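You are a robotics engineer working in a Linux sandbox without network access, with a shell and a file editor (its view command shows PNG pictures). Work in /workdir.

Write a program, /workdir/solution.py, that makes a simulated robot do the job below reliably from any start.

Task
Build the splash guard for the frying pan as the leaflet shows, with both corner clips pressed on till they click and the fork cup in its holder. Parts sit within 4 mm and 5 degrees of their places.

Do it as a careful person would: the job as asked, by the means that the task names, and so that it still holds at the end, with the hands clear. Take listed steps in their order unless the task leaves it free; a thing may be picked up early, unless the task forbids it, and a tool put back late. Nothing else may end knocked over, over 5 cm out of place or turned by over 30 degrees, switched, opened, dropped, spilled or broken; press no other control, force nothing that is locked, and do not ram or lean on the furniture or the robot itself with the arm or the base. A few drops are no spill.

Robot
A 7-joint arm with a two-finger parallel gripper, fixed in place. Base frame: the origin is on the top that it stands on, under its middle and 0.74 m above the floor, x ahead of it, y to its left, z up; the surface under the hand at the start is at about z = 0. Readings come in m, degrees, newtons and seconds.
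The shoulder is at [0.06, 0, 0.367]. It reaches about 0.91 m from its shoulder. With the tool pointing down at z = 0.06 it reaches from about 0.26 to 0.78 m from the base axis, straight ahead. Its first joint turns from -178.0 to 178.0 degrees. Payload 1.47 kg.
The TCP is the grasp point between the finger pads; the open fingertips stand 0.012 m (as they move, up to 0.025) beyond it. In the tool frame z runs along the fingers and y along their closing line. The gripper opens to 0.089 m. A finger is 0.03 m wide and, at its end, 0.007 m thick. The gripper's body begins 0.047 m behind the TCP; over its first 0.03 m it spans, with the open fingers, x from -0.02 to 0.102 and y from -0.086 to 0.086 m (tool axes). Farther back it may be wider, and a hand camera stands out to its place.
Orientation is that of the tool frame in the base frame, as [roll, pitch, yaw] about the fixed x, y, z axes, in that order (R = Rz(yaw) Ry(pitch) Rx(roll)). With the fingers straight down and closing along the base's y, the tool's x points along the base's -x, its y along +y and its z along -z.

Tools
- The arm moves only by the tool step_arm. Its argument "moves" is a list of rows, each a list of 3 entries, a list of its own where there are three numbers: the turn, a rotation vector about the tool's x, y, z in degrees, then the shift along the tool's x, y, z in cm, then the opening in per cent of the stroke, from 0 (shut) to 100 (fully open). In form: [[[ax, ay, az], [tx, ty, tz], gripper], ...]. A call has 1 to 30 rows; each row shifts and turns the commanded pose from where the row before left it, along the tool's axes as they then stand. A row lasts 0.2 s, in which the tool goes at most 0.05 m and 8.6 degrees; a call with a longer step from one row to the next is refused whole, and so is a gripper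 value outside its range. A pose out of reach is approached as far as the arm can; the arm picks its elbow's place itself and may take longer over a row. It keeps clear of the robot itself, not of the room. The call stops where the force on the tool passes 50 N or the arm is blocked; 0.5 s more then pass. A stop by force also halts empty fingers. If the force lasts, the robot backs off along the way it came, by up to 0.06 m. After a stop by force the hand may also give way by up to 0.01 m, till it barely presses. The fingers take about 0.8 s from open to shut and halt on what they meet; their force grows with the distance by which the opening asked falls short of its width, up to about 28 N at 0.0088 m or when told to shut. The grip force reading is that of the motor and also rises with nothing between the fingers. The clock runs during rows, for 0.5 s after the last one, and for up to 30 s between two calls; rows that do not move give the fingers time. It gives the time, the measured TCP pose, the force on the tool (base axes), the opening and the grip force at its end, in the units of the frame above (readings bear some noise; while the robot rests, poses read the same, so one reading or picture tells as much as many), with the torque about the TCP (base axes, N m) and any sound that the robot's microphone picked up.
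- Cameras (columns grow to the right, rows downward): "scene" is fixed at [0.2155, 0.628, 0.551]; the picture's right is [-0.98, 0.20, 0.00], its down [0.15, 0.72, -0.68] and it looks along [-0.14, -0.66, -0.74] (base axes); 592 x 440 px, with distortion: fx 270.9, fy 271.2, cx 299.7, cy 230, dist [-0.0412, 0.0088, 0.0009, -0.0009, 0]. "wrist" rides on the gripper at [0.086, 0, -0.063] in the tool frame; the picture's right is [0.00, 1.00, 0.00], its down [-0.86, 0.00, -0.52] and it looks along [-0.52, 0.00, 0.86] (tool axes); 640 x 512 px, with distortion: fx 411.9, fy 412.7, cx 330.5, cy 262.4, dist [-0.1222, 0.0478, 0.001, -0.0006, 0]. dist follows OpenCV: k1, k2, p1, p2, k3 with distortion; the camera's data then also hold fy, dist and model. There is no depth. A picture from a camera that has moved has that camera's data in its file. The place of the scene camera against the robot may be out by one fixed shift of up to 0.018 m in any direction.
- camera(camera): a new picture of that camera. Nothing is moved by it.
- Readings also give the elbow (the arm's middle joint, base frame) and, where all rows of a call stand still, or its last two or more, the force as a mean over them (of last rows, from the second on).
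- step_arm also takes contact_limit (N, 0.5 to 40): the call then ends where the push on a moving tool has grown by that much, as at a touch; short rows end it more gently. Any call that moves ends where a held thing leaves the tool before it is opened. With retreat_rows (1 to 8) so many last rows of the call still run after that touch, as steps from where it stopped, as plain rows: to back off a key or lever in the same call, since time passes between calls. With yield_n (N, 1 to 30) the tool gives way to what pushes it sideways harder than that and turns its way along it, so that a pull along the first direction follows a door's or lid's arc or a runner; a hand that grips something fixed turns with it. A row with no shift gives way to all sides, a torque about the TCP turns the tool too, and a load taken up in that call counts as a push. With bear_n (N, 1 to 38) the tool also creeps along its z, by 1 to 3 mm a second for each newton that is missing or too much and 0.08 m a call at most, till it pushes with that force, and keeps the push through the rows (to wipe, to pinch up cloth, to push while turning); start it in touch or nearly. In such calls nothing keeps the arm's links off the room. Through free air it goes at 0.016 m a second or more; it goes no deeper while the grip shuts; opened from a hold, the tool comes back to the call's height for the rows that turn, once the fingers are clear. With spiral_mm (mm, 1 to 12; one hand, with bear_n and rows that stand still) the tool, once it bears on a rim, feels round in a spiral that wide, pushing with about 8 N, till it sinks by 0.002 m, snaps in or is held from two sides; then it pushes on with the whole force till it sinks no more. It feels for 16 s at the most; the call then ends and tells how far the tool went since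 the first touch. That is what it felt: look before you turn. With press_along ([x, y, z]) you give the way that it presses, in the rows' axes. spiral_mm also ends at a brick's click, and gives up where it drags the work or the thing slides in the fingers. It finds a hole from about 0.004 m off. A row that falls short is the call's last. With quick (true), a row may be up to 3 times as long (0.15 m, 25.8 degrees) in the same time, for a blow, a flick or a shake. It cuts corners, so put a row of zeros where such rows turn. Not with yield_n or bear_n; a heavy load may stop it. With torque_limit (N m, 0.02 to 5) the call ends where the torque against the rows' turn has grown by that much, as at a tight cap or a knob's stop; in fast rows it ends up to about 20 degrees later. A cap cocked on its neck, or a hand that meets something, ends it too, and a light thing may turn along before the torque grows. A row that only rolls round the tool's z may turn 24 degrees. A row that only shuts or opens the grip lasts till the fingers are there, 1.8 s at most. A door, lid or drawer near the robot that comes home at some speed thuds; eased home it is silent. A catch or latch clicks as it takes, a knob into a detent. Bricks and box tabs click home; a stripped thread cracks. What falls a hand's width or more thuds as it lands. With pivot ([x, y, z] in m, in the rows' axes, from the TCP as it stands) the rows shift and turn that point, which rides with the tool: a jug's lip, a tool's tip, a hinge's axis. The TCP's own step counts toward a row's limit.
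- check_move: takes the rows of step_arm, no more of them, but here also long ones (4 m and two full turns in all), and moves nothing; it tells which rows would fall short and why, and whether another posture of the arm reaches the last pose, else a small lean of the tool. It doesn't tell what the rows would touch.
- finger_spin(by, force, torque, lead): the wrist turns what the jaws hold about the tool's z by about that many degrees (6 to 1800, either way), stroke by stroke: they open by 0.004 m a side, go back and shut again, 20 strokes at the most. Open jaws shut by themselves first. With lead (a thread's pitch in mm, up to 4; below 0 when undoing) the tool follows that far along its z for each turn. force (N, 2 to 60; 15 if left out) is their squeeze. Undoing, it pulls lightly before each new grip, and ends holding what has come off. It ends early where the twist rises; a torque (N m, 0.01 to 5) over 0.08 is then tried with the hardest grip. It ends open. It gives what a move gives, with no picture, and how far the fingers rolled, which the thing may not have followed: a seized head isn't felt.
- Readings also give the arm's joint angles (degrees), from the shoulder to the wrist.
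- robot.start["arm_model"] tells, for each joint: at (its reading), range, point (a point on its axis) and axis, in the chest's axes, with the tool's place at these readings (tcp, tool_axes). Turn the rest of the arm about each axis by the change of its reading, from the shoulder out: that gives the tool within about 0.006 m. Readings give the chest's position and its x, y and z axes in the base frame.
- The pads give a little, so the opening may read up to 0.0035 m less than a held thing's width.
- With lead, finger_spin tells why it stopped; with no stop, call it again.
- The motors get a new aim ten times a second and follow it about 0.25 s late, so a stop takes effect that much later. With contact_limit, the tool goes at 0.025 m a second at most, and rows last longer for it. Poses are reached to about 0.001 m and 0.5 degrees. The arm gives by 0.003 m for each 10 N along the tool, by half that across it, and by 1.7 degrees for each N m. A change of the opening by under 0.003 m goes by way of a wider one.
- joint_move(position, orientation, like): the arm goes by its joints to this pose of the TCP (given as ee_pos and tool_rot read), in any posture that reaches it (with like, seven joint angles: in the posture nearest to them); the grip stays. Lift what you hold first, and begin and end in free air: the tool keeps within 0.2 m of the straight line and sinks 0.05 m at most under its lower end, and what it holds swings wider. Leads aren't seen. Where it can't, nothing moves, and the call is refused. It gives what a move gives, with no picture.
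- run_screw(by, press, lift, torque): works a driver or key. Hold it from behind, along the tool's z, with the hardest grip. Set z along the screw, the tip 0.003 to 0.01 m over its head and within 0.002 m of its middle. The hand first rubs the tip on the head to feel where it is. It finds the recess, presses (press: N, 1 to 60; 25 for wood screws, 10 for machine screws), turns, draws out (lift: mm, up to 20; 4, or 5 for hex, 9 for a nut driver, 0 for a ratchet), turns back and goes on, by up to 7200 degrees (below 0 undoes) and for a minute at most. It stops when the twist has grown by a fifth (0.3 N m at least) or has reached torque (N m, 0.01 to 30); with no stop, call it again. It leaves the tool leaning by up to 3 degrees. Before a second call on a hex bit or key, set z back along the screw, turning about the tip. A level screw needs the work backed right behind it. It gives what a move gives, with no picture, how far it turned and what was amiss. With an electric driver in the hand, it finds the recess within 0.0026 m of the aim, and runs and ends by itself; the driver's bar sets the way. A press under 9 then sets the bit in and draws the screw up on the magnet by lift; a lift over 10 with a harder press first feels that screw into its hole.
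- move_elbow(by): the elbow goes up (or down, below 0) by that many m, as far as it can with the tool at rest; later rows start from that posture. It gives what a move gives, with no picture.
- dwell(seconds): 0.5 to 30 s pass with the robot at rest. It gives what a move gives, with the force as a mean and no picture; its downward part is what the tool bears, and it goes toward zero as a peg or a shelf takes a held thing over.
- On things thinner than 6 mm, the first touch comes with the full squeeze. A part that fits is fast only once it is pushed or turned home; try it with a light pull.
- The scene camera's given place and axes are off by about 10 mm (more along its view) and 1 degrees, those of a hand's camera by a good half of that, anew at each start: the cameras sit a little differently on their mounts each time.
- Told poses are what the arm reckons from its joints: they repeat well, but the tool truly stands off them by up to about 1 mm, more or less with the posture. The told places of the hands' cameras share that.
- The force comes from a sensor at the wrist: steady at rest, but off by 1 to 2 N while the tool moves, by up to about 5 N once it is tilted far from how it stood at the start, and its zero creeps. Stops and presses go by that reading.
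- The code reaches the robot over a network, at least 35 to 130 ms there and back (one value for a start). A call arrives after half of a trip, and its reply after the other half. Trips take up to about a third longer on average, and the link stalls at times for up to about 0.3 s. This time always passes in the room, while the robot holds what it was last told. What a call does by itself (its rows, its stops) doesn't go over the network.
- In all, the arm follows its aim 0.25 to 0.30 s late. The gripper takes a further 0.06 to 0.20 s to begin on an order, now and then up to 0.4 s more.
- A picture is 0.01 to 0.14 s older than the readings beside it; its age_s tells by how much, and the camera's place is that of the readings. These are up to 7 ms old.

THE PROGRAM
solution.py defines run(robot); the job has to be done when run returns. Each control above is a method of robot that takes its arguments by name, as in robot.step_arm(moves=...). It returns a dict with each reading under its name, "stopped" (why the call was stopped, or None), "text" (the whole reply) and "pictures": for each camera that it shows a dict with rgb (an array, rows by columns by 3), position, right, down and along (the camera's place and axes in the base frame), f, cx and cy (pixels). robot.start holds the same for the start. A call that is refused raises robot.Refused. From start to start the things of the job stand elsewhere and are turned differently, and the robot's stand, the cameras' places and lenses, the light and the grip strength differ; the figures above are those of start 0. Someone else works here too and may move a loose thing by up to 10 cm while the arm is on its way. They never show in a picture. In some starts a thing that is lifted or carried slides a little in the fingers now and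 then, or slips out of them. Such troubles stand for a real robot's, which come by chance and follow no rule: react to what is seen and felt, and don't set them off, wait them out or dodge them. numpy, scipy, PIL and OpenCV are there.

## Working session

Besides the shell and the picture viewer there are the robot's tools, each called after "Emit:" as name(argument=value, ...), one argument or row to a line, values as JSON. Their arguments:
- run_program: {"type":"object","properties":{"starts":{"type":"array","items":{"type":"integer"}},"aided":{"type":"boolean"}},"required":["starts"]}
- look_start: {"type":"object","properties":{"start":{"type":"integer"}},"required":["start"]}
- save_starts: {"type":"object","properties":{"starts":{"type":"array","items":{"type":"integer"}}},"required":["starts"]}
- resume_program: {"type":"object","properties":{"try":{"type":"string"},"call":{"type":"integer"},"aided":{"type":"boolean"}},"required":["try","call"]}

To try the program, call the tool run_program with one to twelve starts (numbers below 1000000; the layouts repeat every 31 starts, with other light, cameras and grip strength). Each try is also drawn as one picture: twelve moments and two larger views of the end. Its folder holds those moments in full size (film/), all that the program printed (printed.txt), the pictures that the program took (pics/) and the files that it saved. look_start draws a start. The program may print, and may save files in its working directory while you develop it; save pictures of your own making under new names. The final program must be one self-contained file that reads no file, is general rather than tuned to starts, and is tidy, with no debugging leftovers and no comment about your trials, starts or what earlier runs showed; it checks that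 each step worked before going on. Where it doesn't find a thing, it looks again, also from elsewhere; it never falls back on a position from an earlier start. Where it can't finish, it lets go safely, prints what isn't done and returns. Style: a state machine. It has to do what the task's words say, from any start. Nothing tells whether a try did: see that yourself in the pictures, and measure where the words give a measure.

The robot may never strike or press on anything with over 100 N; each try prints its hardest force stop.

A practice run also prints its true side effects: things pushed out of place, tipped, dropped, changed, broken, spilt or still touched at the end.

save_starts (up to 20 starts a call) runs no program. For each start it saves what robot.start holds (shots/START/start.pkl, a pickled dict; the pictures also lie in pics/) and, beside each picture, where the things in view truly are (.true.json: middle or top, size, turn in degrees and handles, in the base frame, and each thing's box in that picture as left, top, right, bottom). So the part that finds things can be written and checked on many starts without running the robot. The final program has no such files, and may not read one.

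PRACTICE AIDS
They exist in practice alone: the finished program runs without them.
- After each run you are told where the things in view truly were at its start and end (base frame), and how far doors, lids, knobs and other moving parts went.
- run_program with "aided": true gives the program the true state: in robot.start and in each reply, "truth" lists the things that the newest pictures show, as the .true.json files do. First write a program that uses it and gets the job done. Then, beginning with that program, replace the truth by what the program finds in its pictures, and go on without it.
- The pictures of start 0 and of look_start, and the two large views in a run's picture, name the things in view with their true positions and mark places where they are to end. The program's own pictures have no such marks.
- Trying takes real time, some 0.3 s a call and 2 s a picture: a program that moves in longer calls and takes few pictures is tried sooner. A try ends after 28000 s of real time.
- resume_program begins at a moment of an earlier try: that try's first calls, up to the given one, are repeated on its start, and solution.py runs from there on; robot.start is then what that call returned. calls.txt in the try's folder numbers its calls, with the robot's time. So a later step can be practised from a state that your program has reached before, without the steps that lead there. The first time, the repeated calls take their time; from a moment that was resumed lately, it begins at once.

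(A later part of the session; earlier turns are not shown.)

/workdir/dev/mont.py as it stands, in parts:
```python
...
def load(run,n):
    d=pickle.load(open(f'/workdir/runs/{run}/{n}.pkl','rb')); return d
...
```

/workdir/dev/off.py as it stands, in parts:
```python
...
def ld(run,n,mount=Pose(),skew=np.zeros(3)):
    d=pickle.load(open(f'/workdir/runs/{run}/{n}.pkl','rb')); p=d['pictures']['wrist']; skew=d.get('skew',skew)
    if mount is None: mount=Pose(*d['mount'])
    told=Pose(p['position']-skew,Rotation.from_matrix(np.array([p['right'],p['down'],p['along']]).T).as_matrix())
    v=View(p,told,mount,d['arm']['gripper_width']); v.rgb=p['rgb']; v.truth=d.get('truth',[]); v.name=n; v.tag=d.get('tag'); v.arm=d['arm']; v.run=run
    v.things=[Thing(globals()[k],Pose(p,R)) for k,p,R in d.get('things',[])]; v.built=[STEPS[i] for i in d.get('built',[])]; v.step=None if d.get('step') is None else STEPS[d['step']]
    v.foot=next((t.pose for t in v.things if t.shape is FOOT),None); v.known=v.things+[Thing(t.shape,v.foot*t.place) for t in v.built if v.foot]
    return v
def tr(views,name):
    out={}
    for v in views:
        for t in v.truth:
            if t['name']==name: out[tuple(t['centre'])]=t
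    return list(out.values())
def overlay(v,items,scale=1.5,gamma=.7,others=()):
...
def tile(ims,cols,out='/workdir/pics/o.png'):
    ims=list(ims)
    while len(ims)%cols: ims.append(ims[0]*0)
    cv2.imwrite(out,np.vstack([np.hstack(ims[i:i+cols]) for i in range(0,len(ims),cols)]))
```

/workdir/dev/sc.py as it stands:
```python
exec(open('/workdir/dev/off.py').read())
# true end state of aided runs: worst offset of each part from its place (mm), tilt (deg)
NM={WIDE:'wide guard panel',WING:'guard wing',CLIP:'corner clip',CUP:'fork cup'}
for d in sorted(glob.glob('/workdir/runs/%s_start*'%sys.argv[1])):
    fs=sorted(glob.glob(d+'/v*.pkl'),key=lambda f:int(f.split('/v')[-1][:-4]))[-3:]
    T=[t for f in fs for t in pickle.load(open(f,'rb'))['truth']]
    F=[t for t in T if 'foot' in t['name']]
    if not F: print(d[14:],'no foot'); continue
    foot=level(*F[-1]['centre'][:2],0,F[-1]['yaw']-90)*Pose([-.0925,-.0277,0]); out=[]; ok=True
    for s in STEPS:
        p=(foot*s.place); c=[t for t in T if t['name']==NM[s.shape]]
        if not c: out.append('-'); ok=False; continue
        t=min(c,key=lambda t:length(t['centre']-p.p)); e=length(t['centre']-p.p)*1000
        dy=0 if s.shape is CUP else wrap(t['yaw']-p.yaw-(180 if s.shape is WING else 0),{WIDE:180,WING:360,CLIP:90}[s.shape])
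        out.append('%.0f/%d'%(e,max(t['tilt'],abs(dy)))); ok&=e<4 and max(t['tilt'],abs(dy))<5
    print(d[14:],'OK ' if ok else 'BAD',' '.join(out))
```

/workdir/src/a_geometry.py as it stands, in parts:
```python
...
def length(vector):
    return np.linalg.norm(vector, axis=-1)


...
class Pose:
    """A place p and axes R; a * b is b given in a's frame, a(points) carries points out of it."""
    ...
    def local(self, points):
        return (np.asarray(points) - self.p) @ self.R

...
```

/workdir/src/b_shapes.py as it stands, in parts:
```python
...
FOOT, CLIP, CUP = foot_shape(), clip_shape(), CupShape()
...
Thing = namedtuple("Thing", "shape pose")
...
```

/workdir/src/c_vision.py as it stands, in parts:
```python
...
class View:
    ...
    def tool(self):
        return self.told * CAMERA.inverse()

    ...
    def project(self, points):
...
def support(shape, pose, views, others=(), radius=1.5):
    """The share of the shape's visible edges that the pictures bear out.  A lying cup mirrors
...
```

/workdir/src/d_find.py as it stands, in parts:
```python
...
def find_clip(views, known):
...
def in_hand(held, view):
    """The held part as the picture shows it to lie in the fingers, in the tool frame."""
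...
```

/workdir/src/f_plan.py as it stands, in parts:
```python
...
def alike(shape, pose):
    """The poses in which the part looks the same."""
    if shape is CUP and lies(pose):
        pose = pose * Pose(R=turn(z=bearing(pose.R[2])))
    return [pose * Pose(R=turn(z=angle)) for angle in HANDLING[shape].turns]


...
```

Emit:
run_program(
  starts=[212,213,214,215,216,217,218,219,220,221,222,223],
  aided=true,
)

```text
start 212: the program ran to its end; ended at 557 s after 280 calls; force stops 0; side effects: none; picture: runs/020_start212/film.png
truly, at the start (base frame, m): splash guard foot middle [0.386, 0.216, 0.033], turned 3.0 degrees; wide guard panel middle [0.378, -0.085, 0.083], turned -9.0 degrees; guard wing middle [0.386, -0.03, 0.083], turned 171.0 degrees; guard wing middle [0.395, 0.024, 0.083], turned 171.0 degrees; fork cup middle [0.516, 0.427, 0.043], turned 169.0 degrees; corner clip middle [0.362, 0.392, 0.012], turned 156.0 degrees; corner clip middle [0.385, 0.674, 0.012], turned 171.0 degrees; splash guard leaflet middle [0.022, 0.5, 0.133], turned 105.0 degrees; teal clip board middle [0.35, 0.548, 0.004], turned 85.0 degrees
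truly, at the end (base frame, m): splash guard foot middle [0.386, 0.216, 0.033], turned 3.0 degrees; wide guard panel middle [0.352, 0.307, 0.091], turned 3.0 degrees; guard wing middle [0.224, 0.203, 0.091], turned 93.0 degrees; guard wing middle [0.493, 0.219, 0.091], turned 93.0 degrees; fork cup middle [0.539, 0.183, 0.053], turned -49.0 degrees; corner clip middle [0.487, 0.314, 0.164], turned -177.0 degrees; corner clip middle [0.217, 0.299, 0.164], turned 93.0 degrees; slotted panel board middle [0.386, -0.032, 0.019], turned 81.0 degrees
carry: the clip by the holder has slipped out of the fingers
carry: the other clip has slipped out of the fingers
carry: the fork cup has slipped out of the fingers
The splash guard is built.

start 213: the program ran to its end; ended at 808 s after 478 calls; force stops 0; side effects: sg clip on the floor; picture: runs/020_start213/film.png
truly, at the start (base frame, m): splash guard foot middle [0.364, 0.169, 0.033], turned 85.0 degrees; wide guard panel middle [0.378, -0.181, 0.083], turned 3.0 degrees; guard wing middle [0.375, -0.126, 0.083], turned -177.0 degrees; guard wing middle [0.373, -0.071, 0.083], turned -177.0 degrees; fork cup middle [0.22, 0.5, 0.024], turned 87.0 degrees; corner clip middle [0.529, 0.231, 0.012], turned 37.0 degrees; corner clip middle [0.423, 0.563, 0.012], turned 43.0 degrees; splash guard leaflet middle [0.006, 0.445, 0.133], turned 88.0 degrees; teal clip board middle [0.375, 0.453, 0.004], turned 87.0 degrees
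truly, at the end (base frame, m): splash guard foot middle [0.364, 0.169, 0.033], turned 85.0 degrees; wide guard panel middle [0.271, 0.15, 0.091], turned 85.0 degrees; guard wing middle [0.356, 0.007, 0.091], turned 175.0 degrees; guard wing middle [0.378, 0.276, 0.091], turned 175.0 degrees; fork cup middle [0.22, 0.5, 0.024], turned 87.0 degrees; corner clip middle [0.937, 0.374, -0.728], turned -143.0 degrees; corner clip middle [0.282, 0.285, 0.164], turned -5.0 degrees; slotted panel board middle [0.375, -0.128, 0.019], turned 93.0 degrees
carry: the wing by the holder has slipped out of the fingers
carry: the clip by the holder has slipped out of the fingers
carry: the other clip has slipped out of the fingers
search: the other clip is nowhere to be seen
search: the other clip is nowhere to be seen
search: the other clip is nowhere to be seen
search: the other clip is nowhere to be seen
Not done: the other clip, the fork cup

start 214: the program ran to its end; ended at 615 s after 313 calls; force stops 0; side effects: none; picture: runs/020_start214/film.png
truly, at the start (base frame, m): splash guard foot middle [0.346, 0.263, 0.033], turned 89.0 degrees; wide guard panel middle [0.355, -0.083, 0.083], turned -4.0 degrees; guard wing middle [0.359, -0.028, 0.083], turned 176.0 degrees; guard wing middle [0.362, 0.027, 0.083], turned 176.0 degrees; fork cup middle [0.2, 0.502, 0.043], turned 135.0 degrees; corner clip middle [0.349, 0.708, 0.012], turned 97.0 degrees; corner clip middle [0.512, 0.459, 0.012], turned -11.0 degrees; splash guard leaflet middle [0.007, 0.514, 0.133], turned 101.0 degrees; slotted panel board middle [0.358, -0.03, 0.019], turned 86.0 degrees; teal clip board middle [0.37, 0.558, 0.004], turned 90.0 degrees
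truly, at the end (base frame, m): splash guard foot middle [0.346, 0.263, 0.033], turned 89.0 degrees; wide guard panel middle [0.254, 0.236, 0.091], turned 89.0 degrees; guard wing middle [0.348, 0.101, 0.091], turned 179.0 degrees; guard wing middle [0.352, 0.371, 0.091], turned 179.0 degrees; fork cup middle [0.391, 0.414, 0.053], turned 13.0 degrees; corner clip middle [0.253, 0.101, 0.164], turned -90.0 degrees; corner clip middle [0.256, 0.371, 0.164], turned 0.0 degrees
grip: the clip by the holder is not where it was
carry: the clip by the holder has slipped out of the fingers
carry: the other clip has slipped out of the fingers
carry: the fork cup has slipped out of the fingers
The splash guard is built.

start 215: the program ran to its end; ended at 584 s after 302 calls; force stops 0; side effects: none; picture: runs/020_start215/film.png
truly, at the start (base frame, m): splash guard foot middle [0.301, 0.232, 0.033], turned 90.0 degrees; wide guard panel middle [0.327, -0.125, 0.083], turned -3.0 degrees; guard wing middle [0.331, -0.07, 0.083], turned 177.0 degrees; guard wing middle [0.334, -0.015, 0.083], turned 177.0 degrees; fork cup middle [0.466, 0.447, 0.043], turned -132.0 degrees; corner clip middle [0.346, 0.714, 0.012], turned -148.0 degrees; corner clip middle [0.272, 0.669, 0.012], turned -51.0 degrees; slotted panel board middle [0.33, -0.072, 0.019], turned 87.0 degrees
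truly, at the end (base frame, m): splash guard foot middle [0.301, 0.232, 0.033], turned 90.0 degrees; wide guard panel middle [0.209, 0.205, 0.091], turned 90.0 degrees; guard wing middle [0.306, 0.07, 0.091], turned -180.0 degrees; guard wing middle [0.305, 0.34, 0.091], turned -180.0 degrees; fork cup middle [0.344, 0.384, 0.053], turned -164.0 degrees; corner clip middle [0.21, 0.07, 0.164], turned 90.0 degrees; corner clip middle [0.209, 0.34, 0.164], turned 0.0 degrees
carry: the clip by the holder has slipped out of the fingers
carry: the other clip has slipped out of the fingers
grip: the other clip is not where it was
carry: the fork cup has slipped out of the fingers
The splash guard is built.

start 216: the program ran to its end; ended at 752 s after 355 calls; force stops 0; side effects: none; picture: runs/020_start216/film.png
truly, at the start (base frame, m): splash guard foot middle [0.35, 0.278, 0.033], turned 90.0 degrees; wide guard panel middle [0.351, -0.088, 0.083], turned -9.0 degrees; guard wing middle [0.36, -0.034, 0.083], turned 171.0 degrees; guard wing middle [0.369, 0.021, 0.083], turned 171.0 degrees; fork cup middle [0.515, 0.532, 0.043], turned 176.0 degrees; corner clip middle [0.405, 0.521, 0.02], turned 75.0 degrees; corner clip middle [0.511, 0.353, 0.012], turned 101.0 degrees; splash guard leaflet middle [-0.008, 0.525, 0.133], turned 93.0 degrees; teal clip board middle [0.355, 0.561, 0.004], turned 82.0 degrees
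truly, at the end (base frame, m): splash guard foot middle [0.35, 0.278, 0.033], turned 90.0 degrees; wide guard panel middle [0.258, 0.252, 0.091], turned 90.0 degrees; guard wing middle [0.355, 0.116, 0.091], turned 180.0 degrees; guard wing middle [0.355, 0.386, 0.091], turned -180.0 degrees; fork cup middle [0.394, 0.429, 0.053], turned 154.0 degrees; corner clip middle [0.258, 0.117, 0.164], turned 90.0 degrees; corner clip middle [0.258, 0.387, 0.164], turned 90.0 degrees
carry: the clip by the holder has slipped out of the fingers
carry: the other clip has slipped out of the fingers
carry: the fork cup has slipped out of the fingers
The splash guard is built.

start 217: the program ran to its end; ended at 783 s after 394 calls; force stops 0; side effects: none; picture: runs/020_start217/film.png
truly, at the start (base frame, m): splash guard foot middle [0.35, 0.228, 0.033], turned 90.0 degrees; wide guard panel middle [0.383, -0.115, 0.083], turned 2.0 degrees; guard wing middle [0.38, -0.06, 0.083], turned -178.0 degrees; guard wing middle [0.378, -0.005, 0.083], turned -178.0 degrees; fork cup middle [0.514, 0.417, 0.043], turned -136.0 degrees; corner clip middle [0.425, 0.476, 0.02], turned 83.0 degrees; corner clip middle [0.219, 0.468, 0.012], turned -19.0 degrees; splash guard leaflet middle [0.029, 0.47, 0.133], turned 85.0 degrees; teal clip board middle [0.37, 0.508, 0.004], turned 90.0 degrees; slotted panel board middle [0.381, -0.063, 0.019], turned 92.0 degrees
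truly, at the end (base frame, m): splash guard foot middle [0.35, 0.228, 0.033], turned 90.0 degrees; wide guard panel middle [0.258, 0.202, 0.091], turned 90.0 degrees; guard wing middle [0.355, 0.066, 0.091], turned -180.0 degrees; guard wing middle [0.355, 0.336, 0.091], turned -180.0 degrees; fork cup middle [0.393, 0.38, 0.053], turned -79.0 degrees; corner clip middle [0.257, 0.067, 0.164], turned 90.0 degrees; corner clip middle [0.258, 0.337, 0.164], turned 0.0 degrees
carry: the clip by the holder has slipped out of the fingers
carry: the other clip has slipped out of the fingers
carry: the fork cup has slipped out of the fingers
carry: it found no way there; nothing moved
carry: it found no way there; nothing moved
carry: it found no way there; nothing moved
The splash guard is built.

start 218: the program ran to its end; ended at 684 s after 353 calls; force stops 0; side effects: none; picture: runs/020_start218/film.png
truly, at the start (base frame, m): splash guard foot middle [0.357, 0.285, 0.033], turned 84.0 degrees; wide guard panel middle [0.367, -0.083, 0.083], turned 0.0 degrees; guard wing middle [0.367, -0.028, 0.083], turned 180.0 degrees; guard wing middle [0.367, 0.027, 0.083], turned 180.0 degrees; fork cup middle [0.293, 0.537, 0.051], turned -56.0 degrees; corner clip middle [0.521, 0.616, 0.012], turned 144.0 degrees; corner clip middle [0.415, 0.597, 0.02], turned 97.0 degrees; splash guard leaflet middle [0.0, 0.539, 0.133], turned 103.0 degrees; teal clip board middle [0.36, 0.565, 0.004], turned 90.0 degrees
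truly, at the end (base frame, m): splash guard foot middle [0.357, 0.285, 0.033], turned 84.0 degrees; wide guard panel middle [0.263, 0.267, 0.091], turned 84.0 degrees; guard wing middle [0.344, 0.122, 0.091], turned 174.0 degrees; guard wing middle [0.374, 0.391, 0.091], turned 173.0 degrees; fork cup middle [0.416, 0.43, 0.053], turned -75.0 degrees; corner clip middle [0.248, 0.133, 0.164], turned 174.0 degrees; corner clip middle [0.278, 0.401, 0.164], turned 174.0 degrees
carry: the clip by the holder has slipped out of the fingers
carry: the other clip has slipped out of the fingers
grip: the hand met something on its way down
seat: the other clip does not go into its place
carry: the fork cup has slipped out of the fingers
The splash guard is built.

start 219: the program ran to its end; ended at 470 s after 245 calls; force stops 0; side effects: none; picture: runs/020_start219/film.png
truly, at the start (base frame, m): splash guard foot middle [0.312, 0.227, 0.033], turned 80.0 degrees; wide guard panel middle [0.299, -0.129, 0.083], turned -3.0 degrees; guard wing middle [0.301, -0.074, 0.083], turned 177.0 degrees; guard wing middle [0.304, -0.019, 0.083], turned 177.0 degrees; fork cup middle [0.192, 0.587, 0.043], turned -41.0 degrees; corner clip middle [0.34, 0.632, 0.012], turned -160.0 degrees; corner clip middle [0.43, 0.669, 0.012], turned 155.0 degrees; splash guard leaflet middle [-0.037, 0.483, 0.133], turned 104.0 degrees; teal clip board middle [0.337, 0.516, 0.004], turned 91.0 degrees
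truly, at the end (base frame, m): splash guard foot middle [0.312, 0.227, 0.033], turned 80.0 degrees; wide guard panel middle [0.217, 0.214, 0.091], turned 80.0 degrees; guard wing middle [0.29, 0.065, 0.091], turned 170.0 degrees; guard wing middle [0.335, 0.332, 0.091], turned 170.0 degrees; fork cup middle [0.38, 0.369, 0.053], turned -98.0 degrees; corner clip middle [0.239, 0.347, 0.164], turned 170.0 degrees; corner clip middle [0.195, 0.081, 0.164], turned -100.0 degrees
carry: the clip by the holder has slipped out of the fingers
carry: the other clip has slipped out of the fingers
carry: the fork cup has slipped out of the fingers
The splash guard is built.

start 220: the program ran to its end; ended at 1337 s after 772 calls; force stops 0; side effects: sg cup on the floor; picture: runs/020_start220/film.png
truly, at the start (base frame, m): splash guard foot middle [0.264, 0.189, 0.033], turned 92.0 degrees; wide guard panel middle [0.274, -0.183, 0.083], turned 3.0 degrees; guard wing middle [0.271, -0.128, 0.083], turned -177.0 degrees; guard wing middle [0.269, -0.073, 0.083], turned -177.0 degrees; fork cup middle [0.427, 0.48, 0.043], turned 38.0 degrees; corner clip middle [0.105, 0.367, 0.012], turned -148.0 degrees; corner clip middle [0.412, 0.373, 0.012], turned 107.0 degrees; teal clip board middle [0.27, 0.458, 0.004], turned 90.0 degrees
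truly, at the end (base frame, m): splash guard foot middle [0.264, 0.189, 0.033], turned 92.0 degrees; wide guard panel middle [0.173, 0.157, 0.091], turned 92.0 degrees; guard wing middle [0.265, 0.296, 0.091], turned -178.0 degrees; guard wing middle [0.275, 0.027, 0.091], turned -178.0 degrees; corner clip middle [0.178, 0.022, 0.164], turned 92.0 degrees; corner clip middle [0.167, 0.292, 0.164], turned 93.0 degrees; slotted panel board middle [0.271, -0.131, 0.019], turned 93.0 degrees
carry: the clip by the holder has slipped out of the fingers
grip: the other clip is not where it was
carry: the other clip has slipped out of the fingers
carry: the fork cup has slipped out of the fingers
examine: it found no way there; nothing moved
examine: it found no way there; nothing moved
examine: it found no way there; nothing moved
examine: it found no way there; nothing moved
examine: the fork cup is not where it was
examine: the fork cup is not where it was
examine: the fork cup is not where it was
examine: the fork cup is not where it was
examine: the fork cup is not where it was
examine: the fork cup is not where it was
examine: the fork cup is not where it was
Not done: the fork cup

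start 221: the program ran to its end; ended at 819 s after 473 calls; force stops 0; side effects: sg clip on the floor; picture: runs/020_start221/film.png
truly, at the start (base frame, m): splash guard foot middle [0.367, 0.282, 0.033], turned 92.0 degrees; wide guard panel middle [0.344, -0.08, 0.083], turned -5.0 degrees; guard wing middle [0.349, -0.026, 0.083], turned 175.0 degrees; guard wing middle [0.354, 0.029, 0.083], turned 175.0 degrees; fork cup middle [0.286, 0.578, 0.051], turned -12.0 degrees; corner clip middle [0.36, 0.726, 0.012], turned -10.0 degrees; corner clip middle [0.516, 0.413, 0.012], turned 77.0 degrees; slotted panel board middle [0.348, -0.028, 0.019], turned 85.0 degrees
truly, at the end (base frame, m): splash guard foot middle [0.367, 0.282, 0.033], turned 92.0 degrees; wide guard panel middle [0.276, 0.253, 0.091], turned 92.0 degrees; guard wing middle [0.377, 0.12, 0.091], turned -178.0 degrees; guard wing middle [0.369, 0.39, 0.091], turned -178.0 degrees; fork cup middle [0.286, 0.578, 0.051], turned -12.0 degrees; corner clip middle [0.272, 0.388, 0.164], turned 92.0 degrees; slotted panel board middle [0.348, -0.028, 0.019], turned 85.0 degrees
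carry: the clip by the holder has slipped out of the fingers
carry: the other clip has slipped out of the fingers
grip: the other clip is not where it was
seat: the other clip does not go into its place
search: the other clip is nowhere to be seen
search: the other clip is nowhere to be seen
search: the other clip is nowhere to be seen
Not done: the other clip, the fork cup

start 222: the program ran to its end; ended at 537 s after 282 calls; force stops 0; side effects: none; picture: runs/020_start222/film.png
truly, at the start (base frame, m): splash guard foot middle [0.296, 0.322, 0.033], turned 91.0 degrees; wide guard panel middle [0.323, -0.032, 0.083], turned 3.0 degrees; guard wing middle [0.32, 0.023, 0.083], turned -177.0 degrees; guard wing middle [0.316, 0.078, 0.083], turned -177.0 degrees; fork cup middle [0.385, 0.608, 0.051], turned -130.0 degrees; corner clip middle [0.163, 0.638, 0.012], turned 111.0 degrees; corner clip middle [0.471, 0.462, 0.012], turned -121.0 degrees; slotted panel board middle [0.32, 0.02, 0.019], turned 93.0 degrees
truly, at the end (base frame, m): splash guard foot middle [0.296, 0.322, 0.033], turned 91.0 degrees; wide guard panel middle [0.204, 0.294, 0.091], turned 90.0 degrees; guard wing middle [0.302, 0.159, 0.091], turned -179.0 degrees; guard wing middle [0.3, 0.429, 0.091], turned -179.0 degrees; fork cup middle [0.338, 0.473, 0.053], turned -155.0 degrees; corner clip middle [0.203, 0.429, 0.164], turned 90.0 degrees; corner clip middle [0.205, 0.159, 0.164], turned -89.0 degrees
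carry: the clip by the holder has slipped out of the fingers
grip: the other clip is not where it was
carry: the other clip has slipped out of the fingers
grip: the fork cup is not where it was
carry: the fork cup has slipped out of the fingers
The splash guard is built.

start 223: the program ran to its end; ended at 743 s after 409 calls; force stops 0; side effects: none; picture: runs/020_start223/film.png
truly, at the start (base frame, m): splash guard foot middle [0.248, 0.272, 0.033], turned -85.0 degrees; wide guard panel middle [0.304, -0.091, 0.083], turned -2.0 degrees; guard wing middle [0.306, -0.036, 0.083], turned 178.0 degrees; guard wing middle [0.308, 0.019, 0.083], turned 178.0 degrees; fork cup middle [0.137, 0.676, 0.043], turned -89.0 degrees; corner clip middle [0.324, 0.766, 0.012], turned 18.0 degrees; corner clip middle [0.45, 0.374, 0.012], turned -25.0 degrees; splash guard leaflet middle [-0.051, 0.52, 0.133], turned 93.0 degrees; teal clip board middle [0.332, 0.545, 0.004], turned 92.0 degrees
truly, at the end (base frame, m): splash guard foot middle [0.248, 0.272, 0.033], turned -85.0 degrees; wide guard panel middle [0.337, 0.307, 0.091], turned 95.0 degrees; guard wing middle [0.229, 0.433, 0.091], turned 5.0 degrees; guard wing middle [0.254, 0.164, 0.091], turned 5.0 degrees; fork cup middle [0.22, 0.117, 0.053], turned -127.0 degrees; corner clip middle [0.349, 0.173, 0.164], turned 5.0 degrees; corner clip middle [0.325, 0.442, 0.164], turned 95.0 degrees
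grip: the clip by the holder is not where it was
carry: the clip by the holder has slipped out of the fingers
carry: the other clip has slipped out of the fingers
grip: the other clip is not where it was
seat: the other clip does not go into its place
check: the other clip is not seen in its place
approach: the other clip is not where it was
carry: the fork cup has slipped out of the fingers
The splash guard is built.
```

```bash
cd /workdir && python3 dev/sc.py 020 | tr '\n' ';'; for s in 221 218 223; do echo "== $s"; awk '/the other clip/{f=1} f' runs/020_start$s/log.txt | grep -v "^ *[0-9.]* \(recover\|examine\)" | grep -v "at_place.*none" | awk '/the fork cup/{exit} 1' | sed 's/stopped in row.*//; s/the other clip//' | cut -c1-165 | head -48; done
```

```text
020_start212 OK  1/0 1/0 1/0 1/0 2/0 2/0;020_start213 BAD 2/0 1/0 2/0 1/0 271/0 273/90;020_start214 OK  1/0 1/0 1/0 1/1 3/1 1/0;020_start215 OK  1/0 1/0 1/0 1/0 2/0 1/0;020_start216 OK  2/0 1/0 1/0 2/0 2/0 1/0;020_start217 OK  2/0 1/0 1/0 2/0 2/0 1/0;020_start218 OK  1/0 2/1 1/0 2/0 0/0 1/0;020_start219 OK  2/0 0/0 3/0 2/0 3/0 1/0;020_start220 BAD 1/0 1/0 1/0 1/1 1/0 830/90;020_start221 BAD 2/0 2/0 1/0 2/0 272/0 186/0;020_start222 OK  1/1 2/0 1/0 2/1 2/0 2/0;020_start223 OK  1/0 1/0 1/0 1/0 1/0 2/0;== 221
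 274.1 plan     v30 
   from [0.362 0.727 0.012] tilt 0 to [0.282 0.117 0.164] lean 30 30 cost 99 
 274.1 approach v30 
   over v30 [-0.5 -1.  -0. ] 0.92 true-est[-1.7 -0.1 0.0] tilt 0/0
 285.6 grip     v31 
   width 0.0301 held [ 0.396 -0.    -0.227]
   DROP test at 0.11
 300.6 search   v32 
   find corner clip ('corner clip', array([0.378, 0.755, 0.015]), 90, 0.76, 'true-est[-0.9 -0.7 -0.0] tilt 90/90')
 325.8 plan     v36 
   from [0.378 0.755 0.015] tilt 90 to [0.44  0.251 0.015] lean 45 45 cost 146 PARK
 325.8 approach v36 
   over v36 [ 0.1 -0.2  0.2] 0.98 true-est[-1.0 -0.5 -0.2] tilt 90/90
 352.5 grip     v37 
   GONE v37 corner clip [0.378 0.754 0.015] true-est[40.0 -71.5 -0.2] tilt 90/90
   !! Setback  is not where it was [0.3609, 0.7433, 0.0326] 0.0499
 361.0 search   v38 
   find corner clip ('corner clip', array([0.418, 0.682, 0.012]), 0, 0.67, 'true-est[0.4 0.8 3.0] tilt 0/90')
 384.2 plan     v42 
   from [0.418 0.682 0.012] tilt 0 to [0.282 0.117 0.164] lean 30 30 cost 100 
 384.2 approach v42 
   over v42 [3.8 3.  0.3] 0.59 true-est[-3.3 -2.2 2.7] tilt 0/90
 396.2 grip     v43 
   width 0.0301 held [-0.444  0.     0.003]
 403.8 carry    v44 
 410.4 seat     v44 
   foot [0. 0.] 0.0 true-est[-2.3 -0.3 -0.0] tilt 0/0 | held [ 5.  -0.1 -1.5] [ 0. -0.  0.] true-est[-1.3 1.6 1.9] tilt 0/88
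   lower gap 15.2 xy [0.958 0.793] F [0.3, 0.6, 0.9]  
   foot [0. 0.] 0.0 true-est[-2.3 -0.3 -0.0] tilt 0/0 | held [ 4.9 -0.2 -1.6] [ 0. -0.  0.] true-est[-1.5 2.4 2.4] tilt 0/88
   lower gap 15.4 xy [0.542 0.147] F [0.4, 0.6, 0.8]  
   foot [0. 0.] 0.0 true-est[-2.3 -0.3 -0.0] tilt 0/0 | held [ 5.5 -0.1 -2. ] [ 0.  -0.   0.1] true-est[-1.6 0.8 1.6] tilt 0/88
   lower gap 15.4 xy [-0.053 -0.691] F [-0.1, 0.3, 0.6]  
   foot [0. 0.] 0.0 true-est[-2.3 -0.3 -0.0] tilt 0/0 | held [ 5.5 -0.1 -2.1] [ 0.1 -0.   0.1] true-est[-1.2 1.5 2.4] tilt 0/88
   lower gap 15.2 xy [0.796 0.282] F [0.6, 0.7, 1.1]  
   foot [0. 0.] 0.0 true-est[-2.3 -0.3 -0.0] tilt 0/0 | held [ 5.5 -0.2 -2.1] [ 0.1 -0.   0.1] true-est[-1.0 1.2 2.2] tilt 0/88
   lower gap 15.4 xy [ 0.743 -0.031] F [0.4, 0.7, 1.0]  
   foot [0. 0.] 0.0 true-est[-2.3 -0.3 -0.0] tilt 0/0 | held [ 5.3 -0.2 -2. ] [ 0.1 -0.   0.1] true-est[-0.7 1.3 1.5] tilt 0/88
   lower gap 15.3 xy [ 0.635 -0.   ] F [0.4, 0.1, 0.9]  
   !! Setback  does not go into its place [0.2781, 0.1232, 0.2561] 0.0301
   lower gap 211.3 xy [ 0.309 -0.2  ] F [-0.3, 0.1, -0.1] thud, thud, thud 
 460.5 search   v50 
   find corner clip None
   find corner clip None
   find corner clip None
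   find corner clip None
   find corner clip None
   find corner clip None
   find corner clip None
== 218
 261.2 plan     v30 
   from [0.521 0.617 0.012] tilt 0 to [0.247 0.133 0.164] lean 15 15 cost 66 
 261.2 approach v30 
   over v30 [-0.6 -1.   0.2] 0.61 true-est[0.6 0.4 -0.2] tilt 0/0
 272.9 grip     v31 
   width 0.03 held [-0.091  0.     0.162]
   DROP test at 0.09
 288.5 search   v32 
   find corner clip ('corner clip', array([0.516, 0.661, 0.011]), 180, 0.7, 'true-est[0.0 -0.4 0.6] tilt 180/180')
 309.9 plan     v36 
   from [0.516 0.661 0.011] tilt 180 to [0.44  0.251 0.015] lean 60 30 cost 146 PARK
 309.9 approach v36 
   over v36 [ 0.5 -0.5  0.3] 0.81 true-est[-0.5 0.0 0.3] tilt 180/180
 332.4 grip     v37 
   !! Setback the hand met something on its way down [0.5182, 0.6474, 0.0452] 0.0502
 339.5 search   v37 
   find corner clip ('corner clip', array([0.516, 0.661, 0.011]), 180, 0.71, 'true-est[-0.4 0.1 0.6] tilt 180/180')
 361.5 plan     v41 
   from [0.516 0.661 0.011] tilt 180 to [0.44  0.251 0.015] lean 30 60 cost 149 PARK
 361.5 approach v41 
   over v41 [-0.3  1.2  0.2] 0.83 true-est[-0.1 -1.1 0.4] tilt 180/180
 386.2 grip     v42 
   width 0.03 held [0.05  0.    0.641]
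 393.1 carry    v43 
 403.2 park     v43 
   lower gap 2.1 xy [-0.478 -0.438] F [-0.5, 0.1, 0.8]  
 419.4 search   v44 
   find corner clip ('corner clip', array([0.438, 0.251, 0.015]), 90, 0.69, 'true-est[1.2 -0.1 -0.0] tilt 90/90')
 439.7 plan     v48 
   from [0.438 0.251 0.015] tilt 90 to [0.247 0.133 0.164] lean 30 60 cost 149 
 439.7 approach v48 
   over v48 [ 0.4 -0.5  0.7] 0.87 true-est[0.9 0.4 -0.7] tilt 90/90
 451.6 grip     v49 
   width 0.03 held [ 0.032 -0.    -0.21 ]
 458.5 carry    v50 
 465.0 seat     v50 
   foot [0.075 1.864] 0.08 true-est[-0.8 -1.7 0.0] tilt 0/0 | held [ 8.1 -0.3 -6.1] [-0.  0.  0.] true-est[-4.8 1.0 -11.2] tilt 0/1
   lower gap 24.9 xy [ 0.186 -0.007] F [-0.5, -0.4, 1.9]  
   foot [-0.035 -0.365] -0.05 true-est[-0.8 -1.3 0.0] tilt 0/0 | held [ 7.5 -0.3 -4.9] [ 0.  0. -0.] true-est[-4.7 0.4 -9.4] tilt 0/1
   lower gap 23.8 xy [-0.583  0.023] F [-0.3, -0.7, 1.1]  
   foot [-0.049 -0.073] 0.06 true-est[-0.7 -1.3 0.0] tilt 0/0 | held [ 8.5 -0.4 -6.5] [-0.  0. -0.] true-est[-5.2 0.8 -11.3] tilt 0/1
   lower gap 11.1 xy [0.318 0.206] F [-0.2, -0.1, 1.6]  
   foot [0.198 0.055] -0.06 true-est[-0.9 -1.2 0.0] tilt 0/0 | held [ 7.7 -0.3 -5.2] [ 0.  0. -0.] true-est[-4.6 1.0 -10.4] tilt 0/1
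   lower gap 24.1 xy [-0.224  0.449] F [-0.5, -0.3, 1.6]  
   foot [-0.214  0.086] -0.07 true-est[-0.7 -1.2 0.0] tilt 0/0 | held [ 9.7 -0.5 -8. ] [-0. -0. -0.] true-est[-5.9 1.3 -13.3] tilt 0/1
   lower gap 27.4 xy [-0.051 -0.213] F [0.0, -0.1, 0.9]  
   foot [-0.25  -1.071] 0.0 true-est[-0.5 -0.1 0.0] tilt 0/0 | held [ 8.4 -0.4 -5.7] [ 0.  2. -0.] true-est[-5.0 0.7 -10.9] tilt 2/1
   lower gap 24.8 xy [-0.422 -0.471] F [-0.9, -0.5, 2.3]  
== 223
 319.4 plan     v36 
   from [0.434 0.41  0.015] tilt 90 to [0.38  0.662 0.015] lean 15 15 cost 56 PARK
 319.4 approach v36 
   over v36 [ 0.1 -0.3  0.3] 0.86 true-est[-0.0 -0.1 -0.3] tilt 90/90
 335.5 grip     v37 
   width 0.0301 held [-0.061  0.     0.099]
   DROP test at 0.07
 350.5 search   v38 
   find corner clip ('corner clip', array([0.435, 0.409, 0.012]), 0, 0.47, 'true-est[-1.3 1.1 3.0] tilt 0/90')
 368.0 plan     v42 
   from [0.435 0.409 0.012] tilt 0 to [0.326 0.442 0.164] lean 0 0 cost 22 
 368.0 approach v42 
   over v42 [ 5.4 -1.5 -0.1] 0.52 true-est[-6.7 2.7 3.1] tilt 0/90
 379.2 grip     v43 
   GONE v43 corner clip [0.441 0.407 0.012] true-est[-6.7 2.7 3.1] tilt 0/90
   !! Setback  is not where it was [0.4405, 0.4076, 0.0388] 0.0496
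 387.5 search   v44 
   find corner clip ('corner clip', array([0.435, 0.409, 0.012]), 0, 0.48, 'true-est[-0.9 0.7 3.0] tilt 0/90')
 406.8 plan     v48 
   from [0.435 0.409 0.012] tilt 0 to [0.326 0.442 0.164] lean 0 0 cost 23 
 406.8 approach v48 
   over v48 [-1.5 -0.3  0.2] 0.58 true-est[0.6 1.1 2.8] tilt 0/90
 418.6 grip     v49 
   width 0.0301 held [-0.163  0.    -0.607]
 425.5 carry    v50 
 430.1 seat     v50 
   foot [-0.656 -0.806] -0.4 true-est[-0.7 0.7 0.0] tilt 0/0 | held [-0.3  0.4 -2.9] [-0.  0.  0.] true-est[-0.9 1.2 1.0] tilt 0/90
   lower gap 16.6 xy [0.687 0.668] F [-0.7, 0.2, 1.4]  
   foot [-0.772  0.078] 0.26 true-est[-0.1 1.0 0.0] tilt 0/0 | held [-0.4  0.5 -3. ] [-0.  0.  0.] true-est[-1.1 1.5 0.1] tilt 0/90
   lower gap 16.6 xy [0.19  0.682] F [-0.3, 0.1, 1.3]  
   foot [ 0.124 -0.178] -0.02 true-est[-0.2 1.2 0.0] tilt 0/0 | held [ 1.1  0.2 -5.4] [-0.  10.6 -0. ] true-est[-0.5 0.7 -1.9] tilt 11/90
   lower gap 20.4 xy [0.317 1.646] F [-0.3, 0.3, 1.4]  
   foot [0.79  0.108] 0.02 true-est[-1.0 1.1 0.0] tilt 0/0 | held [ 0.8  0.3 -5. ] [-0.  10.6 -0. ] true-est[-0.8 0.6 -2.2] tilt 0/79
   lower gap 18.2 xy [1.133 0.875] F [0.4, 0.5, 1.8]  
   foot [0.171 0.416] -0.06 true-est[-1.2 0.6 0.0] tilt 0/0 | held [ 0.6  0.3 -4.8] [-0.  10.6 -0. ] true-est[-1.5 0.2 -1.7] tilt 0/79
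   lower gap 20.3 xy [0.803 1.024] F [-0.4, 0.1, 1.3]  
   foot [-0.561  0.012] -0.0 true-est[-0.6 0.6 0.0] tilt 0/0 | held [ 0.8  0.4 -4.9] [ 0.  10.7 -0. ] true-est[-0.8 0.2 -1.7] tilt 0/79
   lower gap 19.7 xy [1.022 0.314] F [-0.2, -0.2, 1.8]  
   !! Setback  does not go into its place [0.3219, 0.445, 0.2597] 0.0301
   lower gap 6.3 xy [-0.041  0.174] F [-0.3, 0.0, 1.0]  
 489.8 search   v56 
   find corner clip ('corner clip', array([0.432, 0.407, 0.012]), 0, 0.46, 'true-est[-1.3 0.8 3.0] tilt 0/90')
 507.3 plan     v60 
   from [0.432 0.407 0.012] tilt 0 to [0.326 0.442 0.164] lean 0 0 cost 23 
 507.3 approach v60 
   over v60 [-1.7 -0.3  0.2] 0.57 true-est[0.4 1.2 2.8] tilt 0/90
 519.5 grip     v61 
   width 0.0301 held [-0.651 -0.    -0.144]
```

```bash
cd /workdir && grep "gap 211" runs/020_start221/log.txt; sed -n '/465.0 seat/,$p' runs/020_start218/log.txt | sed -n 13,32p | cut -c1-170; cat > /tmp/q.py <<'E'
exec(open('/workdir/dev/off.py').read())
ims=[]
for run,ns in (('020_start221',(40,41,42)),('020_start223',(40,41,42)),('020_start218',(49,50))):
    ref=[t for t in ld(run,'v%02d'%ns[-1],None).things if t.shape is CLIP]
    for n in ns:
        v=ld(run,'v%02d'%n,None); T=min(tr([v],'corner clip'),key=lambda t:length(np.array(t['centre'])-(ref[0].pose.p if ref else v.tool.p)))
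        s=1 if v.tag!='search' else 4
        im=overlay(v,ref,s); px=(v.project(np.array([T['centre']]))[0]*s).astype(int)
        x=int(np.clip(px[0]-170,0,640*s-340)); y=int(np.clip(px[1]-170,0,512*s-340)); ims.append(im[y:y+340,x:x+340])
        print(run,v.name,v.tag,T['centre'],T['tilt'],v.tool.local(T['centre'])*1000,v.tool.R[2])
tile(ims,4)
E
python3 /tmp/q.py
```

```text
   lower gap 211.3 xy [ 0.309 -0.2  ] F [-0.3, 0.1, -0.1] thud, thud, thud stopped in row 1: the held thing left the too
   lower gap 24.8 xy [-0.422 -0.471] F [-0.9, -0.5, 2.3]  stopped in row 3: the force on the tool chang
   !! Setback the other clip does not go into its place [0.2668, 0.1289, 0.2475] 0.03
 506.1 recover  v56 the other clip
   lower gap 8.3 xy [0.376 0.119] F [-0.8, 0.1, 1.1]  stopped in row 10: the force on the tool chan
 525.0 search   v56 the other clip
   at_place the other clip none
   find corner clip ('corner clip', array([0.447, 0.247, 0.015]), 90, 0.7, 'true-est[1.1 -0.7 -0.0] tilt 90/90')
 544.0 examine  v60 the other clip
 544.0 plan     v60 the other clip
   from [0.447 0.247 0.015] tilt 90 to [0.247 0.134 0.164] lean 30 60 cost 160 
 544.0 approach v60 the other clip
   over v60 [ 0.  -0.6  0.7] 0.85 true-est[1.0 -0.1 -0.7] tilt 90/90
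 556.1 grip     v61 the other clip
   width 0.03 held [-0.349 -0.    -0.131]
 562.9 carry    v62 the other clip
 572.2 seat     v62 the other clip
   foot [0. 0.] 0.0 true-est[-0.5 -0.1 0.0] tilt 0/0 | held [-1.   0.  -0.2] [-0.  0.  0.] true-est[0.4 -0.6 -1.1] tilt 0/1
   lower gap 0.7 xy [-0.661 -0.365] F [-0.2, 0.2, 0.6] snap stopped in row 5: the force on the tool chang
 581.1 check    v63 the other clip
   at_place the other clip True [-0.678 -0.895  0.181] [ 0. -0.  0.] 0.74 true-est[1.7 -0.2 -0.2] tilt 0/0
020_start221 v40 search [0.418, 0.683, 0.015] 90 [-123.93   80.74  276.1 ] [ 0.71  0.   -0.71]
020_start221 v41 search [0.418, 0.683, 0.015] 90 [-175.76   24.74  224.32] [ 0.71 -0.   -0.71]
020_start221 v42 approach [0.418, 0.683, 0.015] 90 [43.23  0.9  98.41] [-0.5   0.   -0.86]
020_start223 v40 search [0.434, 0.41, 0.015] 90 [-116.82   -4.3   271.65] [ 0.18  0.   -0.98]
020_start223 v41 search [0.434, 0.41, 0.015] 90 [-118.23    3.02  271.17] [ 0.18  0.   -0.98]
020_start223 v42 approach [0.434, 0.41, 0.015] 90 [  1.93   0.3  109.55] [ 0. -0. -1.]
020_start218 v49 grip [0.439, 0.251, 0.015] 90 [-3.19  0.98 26.58] [-0.5  -0.   -0.87]
020_start218 v50 seat [0.243, 0.134, 0.231] 1 [-2.11  0.19 29.7 ] [ 0.86 -0.   -0.5 ]
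```

View /workdir/pics/o.png

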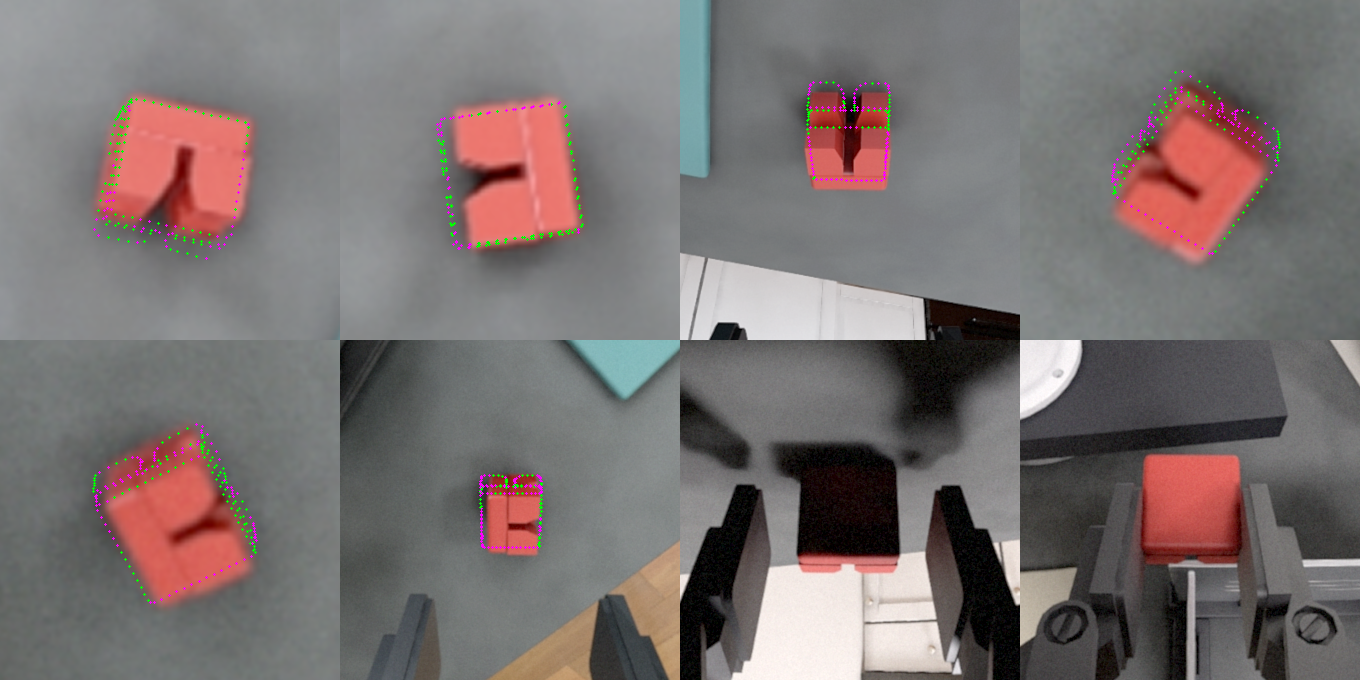

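```bash
cd /workdir && cp -r src src_v20 && cat > dev/t16.py <<'E'
# in_hand accuracy for clips/cups, and find_clip orientation on search views
exec(open('/workdir/dev/off.py').read())
if sys.argv[1]=='hand':
    E=[]
    for run in sys.argv[2:]:
        run=os.path.basename(run); prev=None
        for f in sorted(glob.glob(f'/workdir/runs/{run}/v*.pkl'),key=lambda f:int(os.path.basename(f)[1:-4])):
            d=pickle.load(open(f,'rb')); n=os.path.basename(f)[:-4]
            if d.get('step') not in (3,4): continue
            if d['tag']=='approach': C=[Pose(p,R) for k,p,R in d['things'] if k=='CLIP']
            if d['tag']=='grip':
                v=ld(run,n,None); c=min(C,key=lambda c:length(c.p-v.tool.p)); T=min(tr([v],'corner clip'),key=lambda t:length(t['centre']-v.tool.p),default=None)
                if not T: prev=None; continue
                R=min(alike(CLIP,c),key=lambda q:abs(abs((v.tool.R.T@q.R)[1,1])-1)).R; R=v.tool.R.T@R
                ok=abs(c.tilt-T['tilt'])<10 and abs(R[1,1])>.99
                R=Rotation.from_matrix(R); 
                prev=Thing(CLIP,Pose(v.tool.local(T['centre'])*[1,0,1],R.as_matrix())) if ok else None
            if d['tag'] in('seat','park') and prev:
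                v=ld(run,n,None); T=min(tr([v],'corner clip'),key=lambda t:length(t['centre']-v.tool.p))
                if length(T['centre']-v.tool.p)<.06:
                    h=in_hand(prev,v); e=(T['centre']-v.tool(h.pose.p))*1000; slid=(T['centre']-v.tool(prev.pose.p))*1000; E.append(e)
                    if length(e[:2])>2.7 or abs(e[2])>4: print(run,n,v.tag,'err',e,'slid',slid,'pitch %.0f'%np.degrees(np.arcsin(v.tool.R[2,0])),'tilt %.0f/%d'%((v.tool*h.pose).tilt,T['tilt']))
                prev=None
    E=np.array(E); print(len(E),'xy',np.percentile(length(E[:,:2]),[50,90,100]),'z',np.percentile(abs(E[:,2]),[50,90,100]))
else:
    n=bad=0
    for run in sys.argv[2:]:
        run=os.path.basename(run); V=[]; seen=set()
        for f in sorted(glob.glob(f'/workdir/runs/{run}/v*.pkl'),key=lambda f:int(os.path.basename(f)[1:-4])):
            d=pickle.load(open(f,'rb'))
            if d.get('tag')=='search' and d.get('step') in (3,4): V.append(os.path.basename(f)[:-4])
        for k in range(2,len(V)-1,2):
            if int(V[k+1][1:])-int(V[k-2][1:])!=3 or k>26: continue
            vs=[ld(run,a,None) for a in V[k-2:k+2]]; known=[t for t in vs[-1].known if t.shape is not CLIP or t.pose.p[2]>.1]
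            TT=[t for t in tr(vs,'corner clip') if 0<t['centre'][2]<.1]
            key=str(sorted(tuple(t['centre']) for t in TT))
            if key in seen: continue
            seen.add(key)
            for _ in range(len(TT)):
                t0=time.time(); c=find_clip(vs,known); dt=time.time()-t0
                if not c: print(run,V[k],'none',[(t['centre'],t['tilt']) for t in TT]); break
                known=known+[c]; T=min(TT,key=lambda t:length(t['centre']-c.pose.p)); e=length(T['centre']-c.pose.p)*1000; n+=1
                if e>4 or abs(c.pose.tilt-T['tilt'])>10: bad+=1; print(run,V[k],'err %.0f tilt %.0f/%d sup %.2f'%(e,c.pose.tilt,T['tilt'],support(*c,vs,known[:-1])),T['centre'],'%.1fs'%dt)
    print(n,'found',bad,'bad')
E
(python3 dev/t16.py hand runs/02* runs/019* runs/016* > /tmp/a.txt 2>&1 &) ; python3 dev/t16.py find runs/020* runs/016* runs/019*; cat /tmp/a.txt
```

```text
020_start221 v40 err 3 tilt 0/90 sup 0.67 [0.418, 0.683, 0.015] 0.6s
020_start222 v24 err 10 tilt 90/0 sup 0.44 [0.471, 0.462, 0.012] 0.4s
020_start223 v40 err 3 tilt 0/90 sup 0.47 [0.434, 0.41, 0.015] 1.1s
020_start223 v58 err 3 tilt 0/90 sup 0.46 [0.431, 0.408, 0.015] 1.1s
020_start223 v68 err 4 tilt 0/90 sup 0.50 [0.461, 0.398, 0.015] 1.1s
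016_start40 v24 err 1 tilt 0/180 sup 0.58 [0.313, 0.58, 0.02] 1.0s
016_start40 v33 err 5 tilt 4/180 sup 0.68 [0.313, 0.58, 0.02] 0.7s
019_start211 v24 none [([0.471, 0.172, 0.012], 0), ([0.308, 0.534, 0.02], 0)]
82 found 7 bad
020_start218 v50 seat err [-3.66  0.71 -8.84] slid [-3.2   0.54 -0.63] pitch 60 tilt 1/1
64 xy [1.04 1.86 3.73] z [1.36 2.38 8.84]
```

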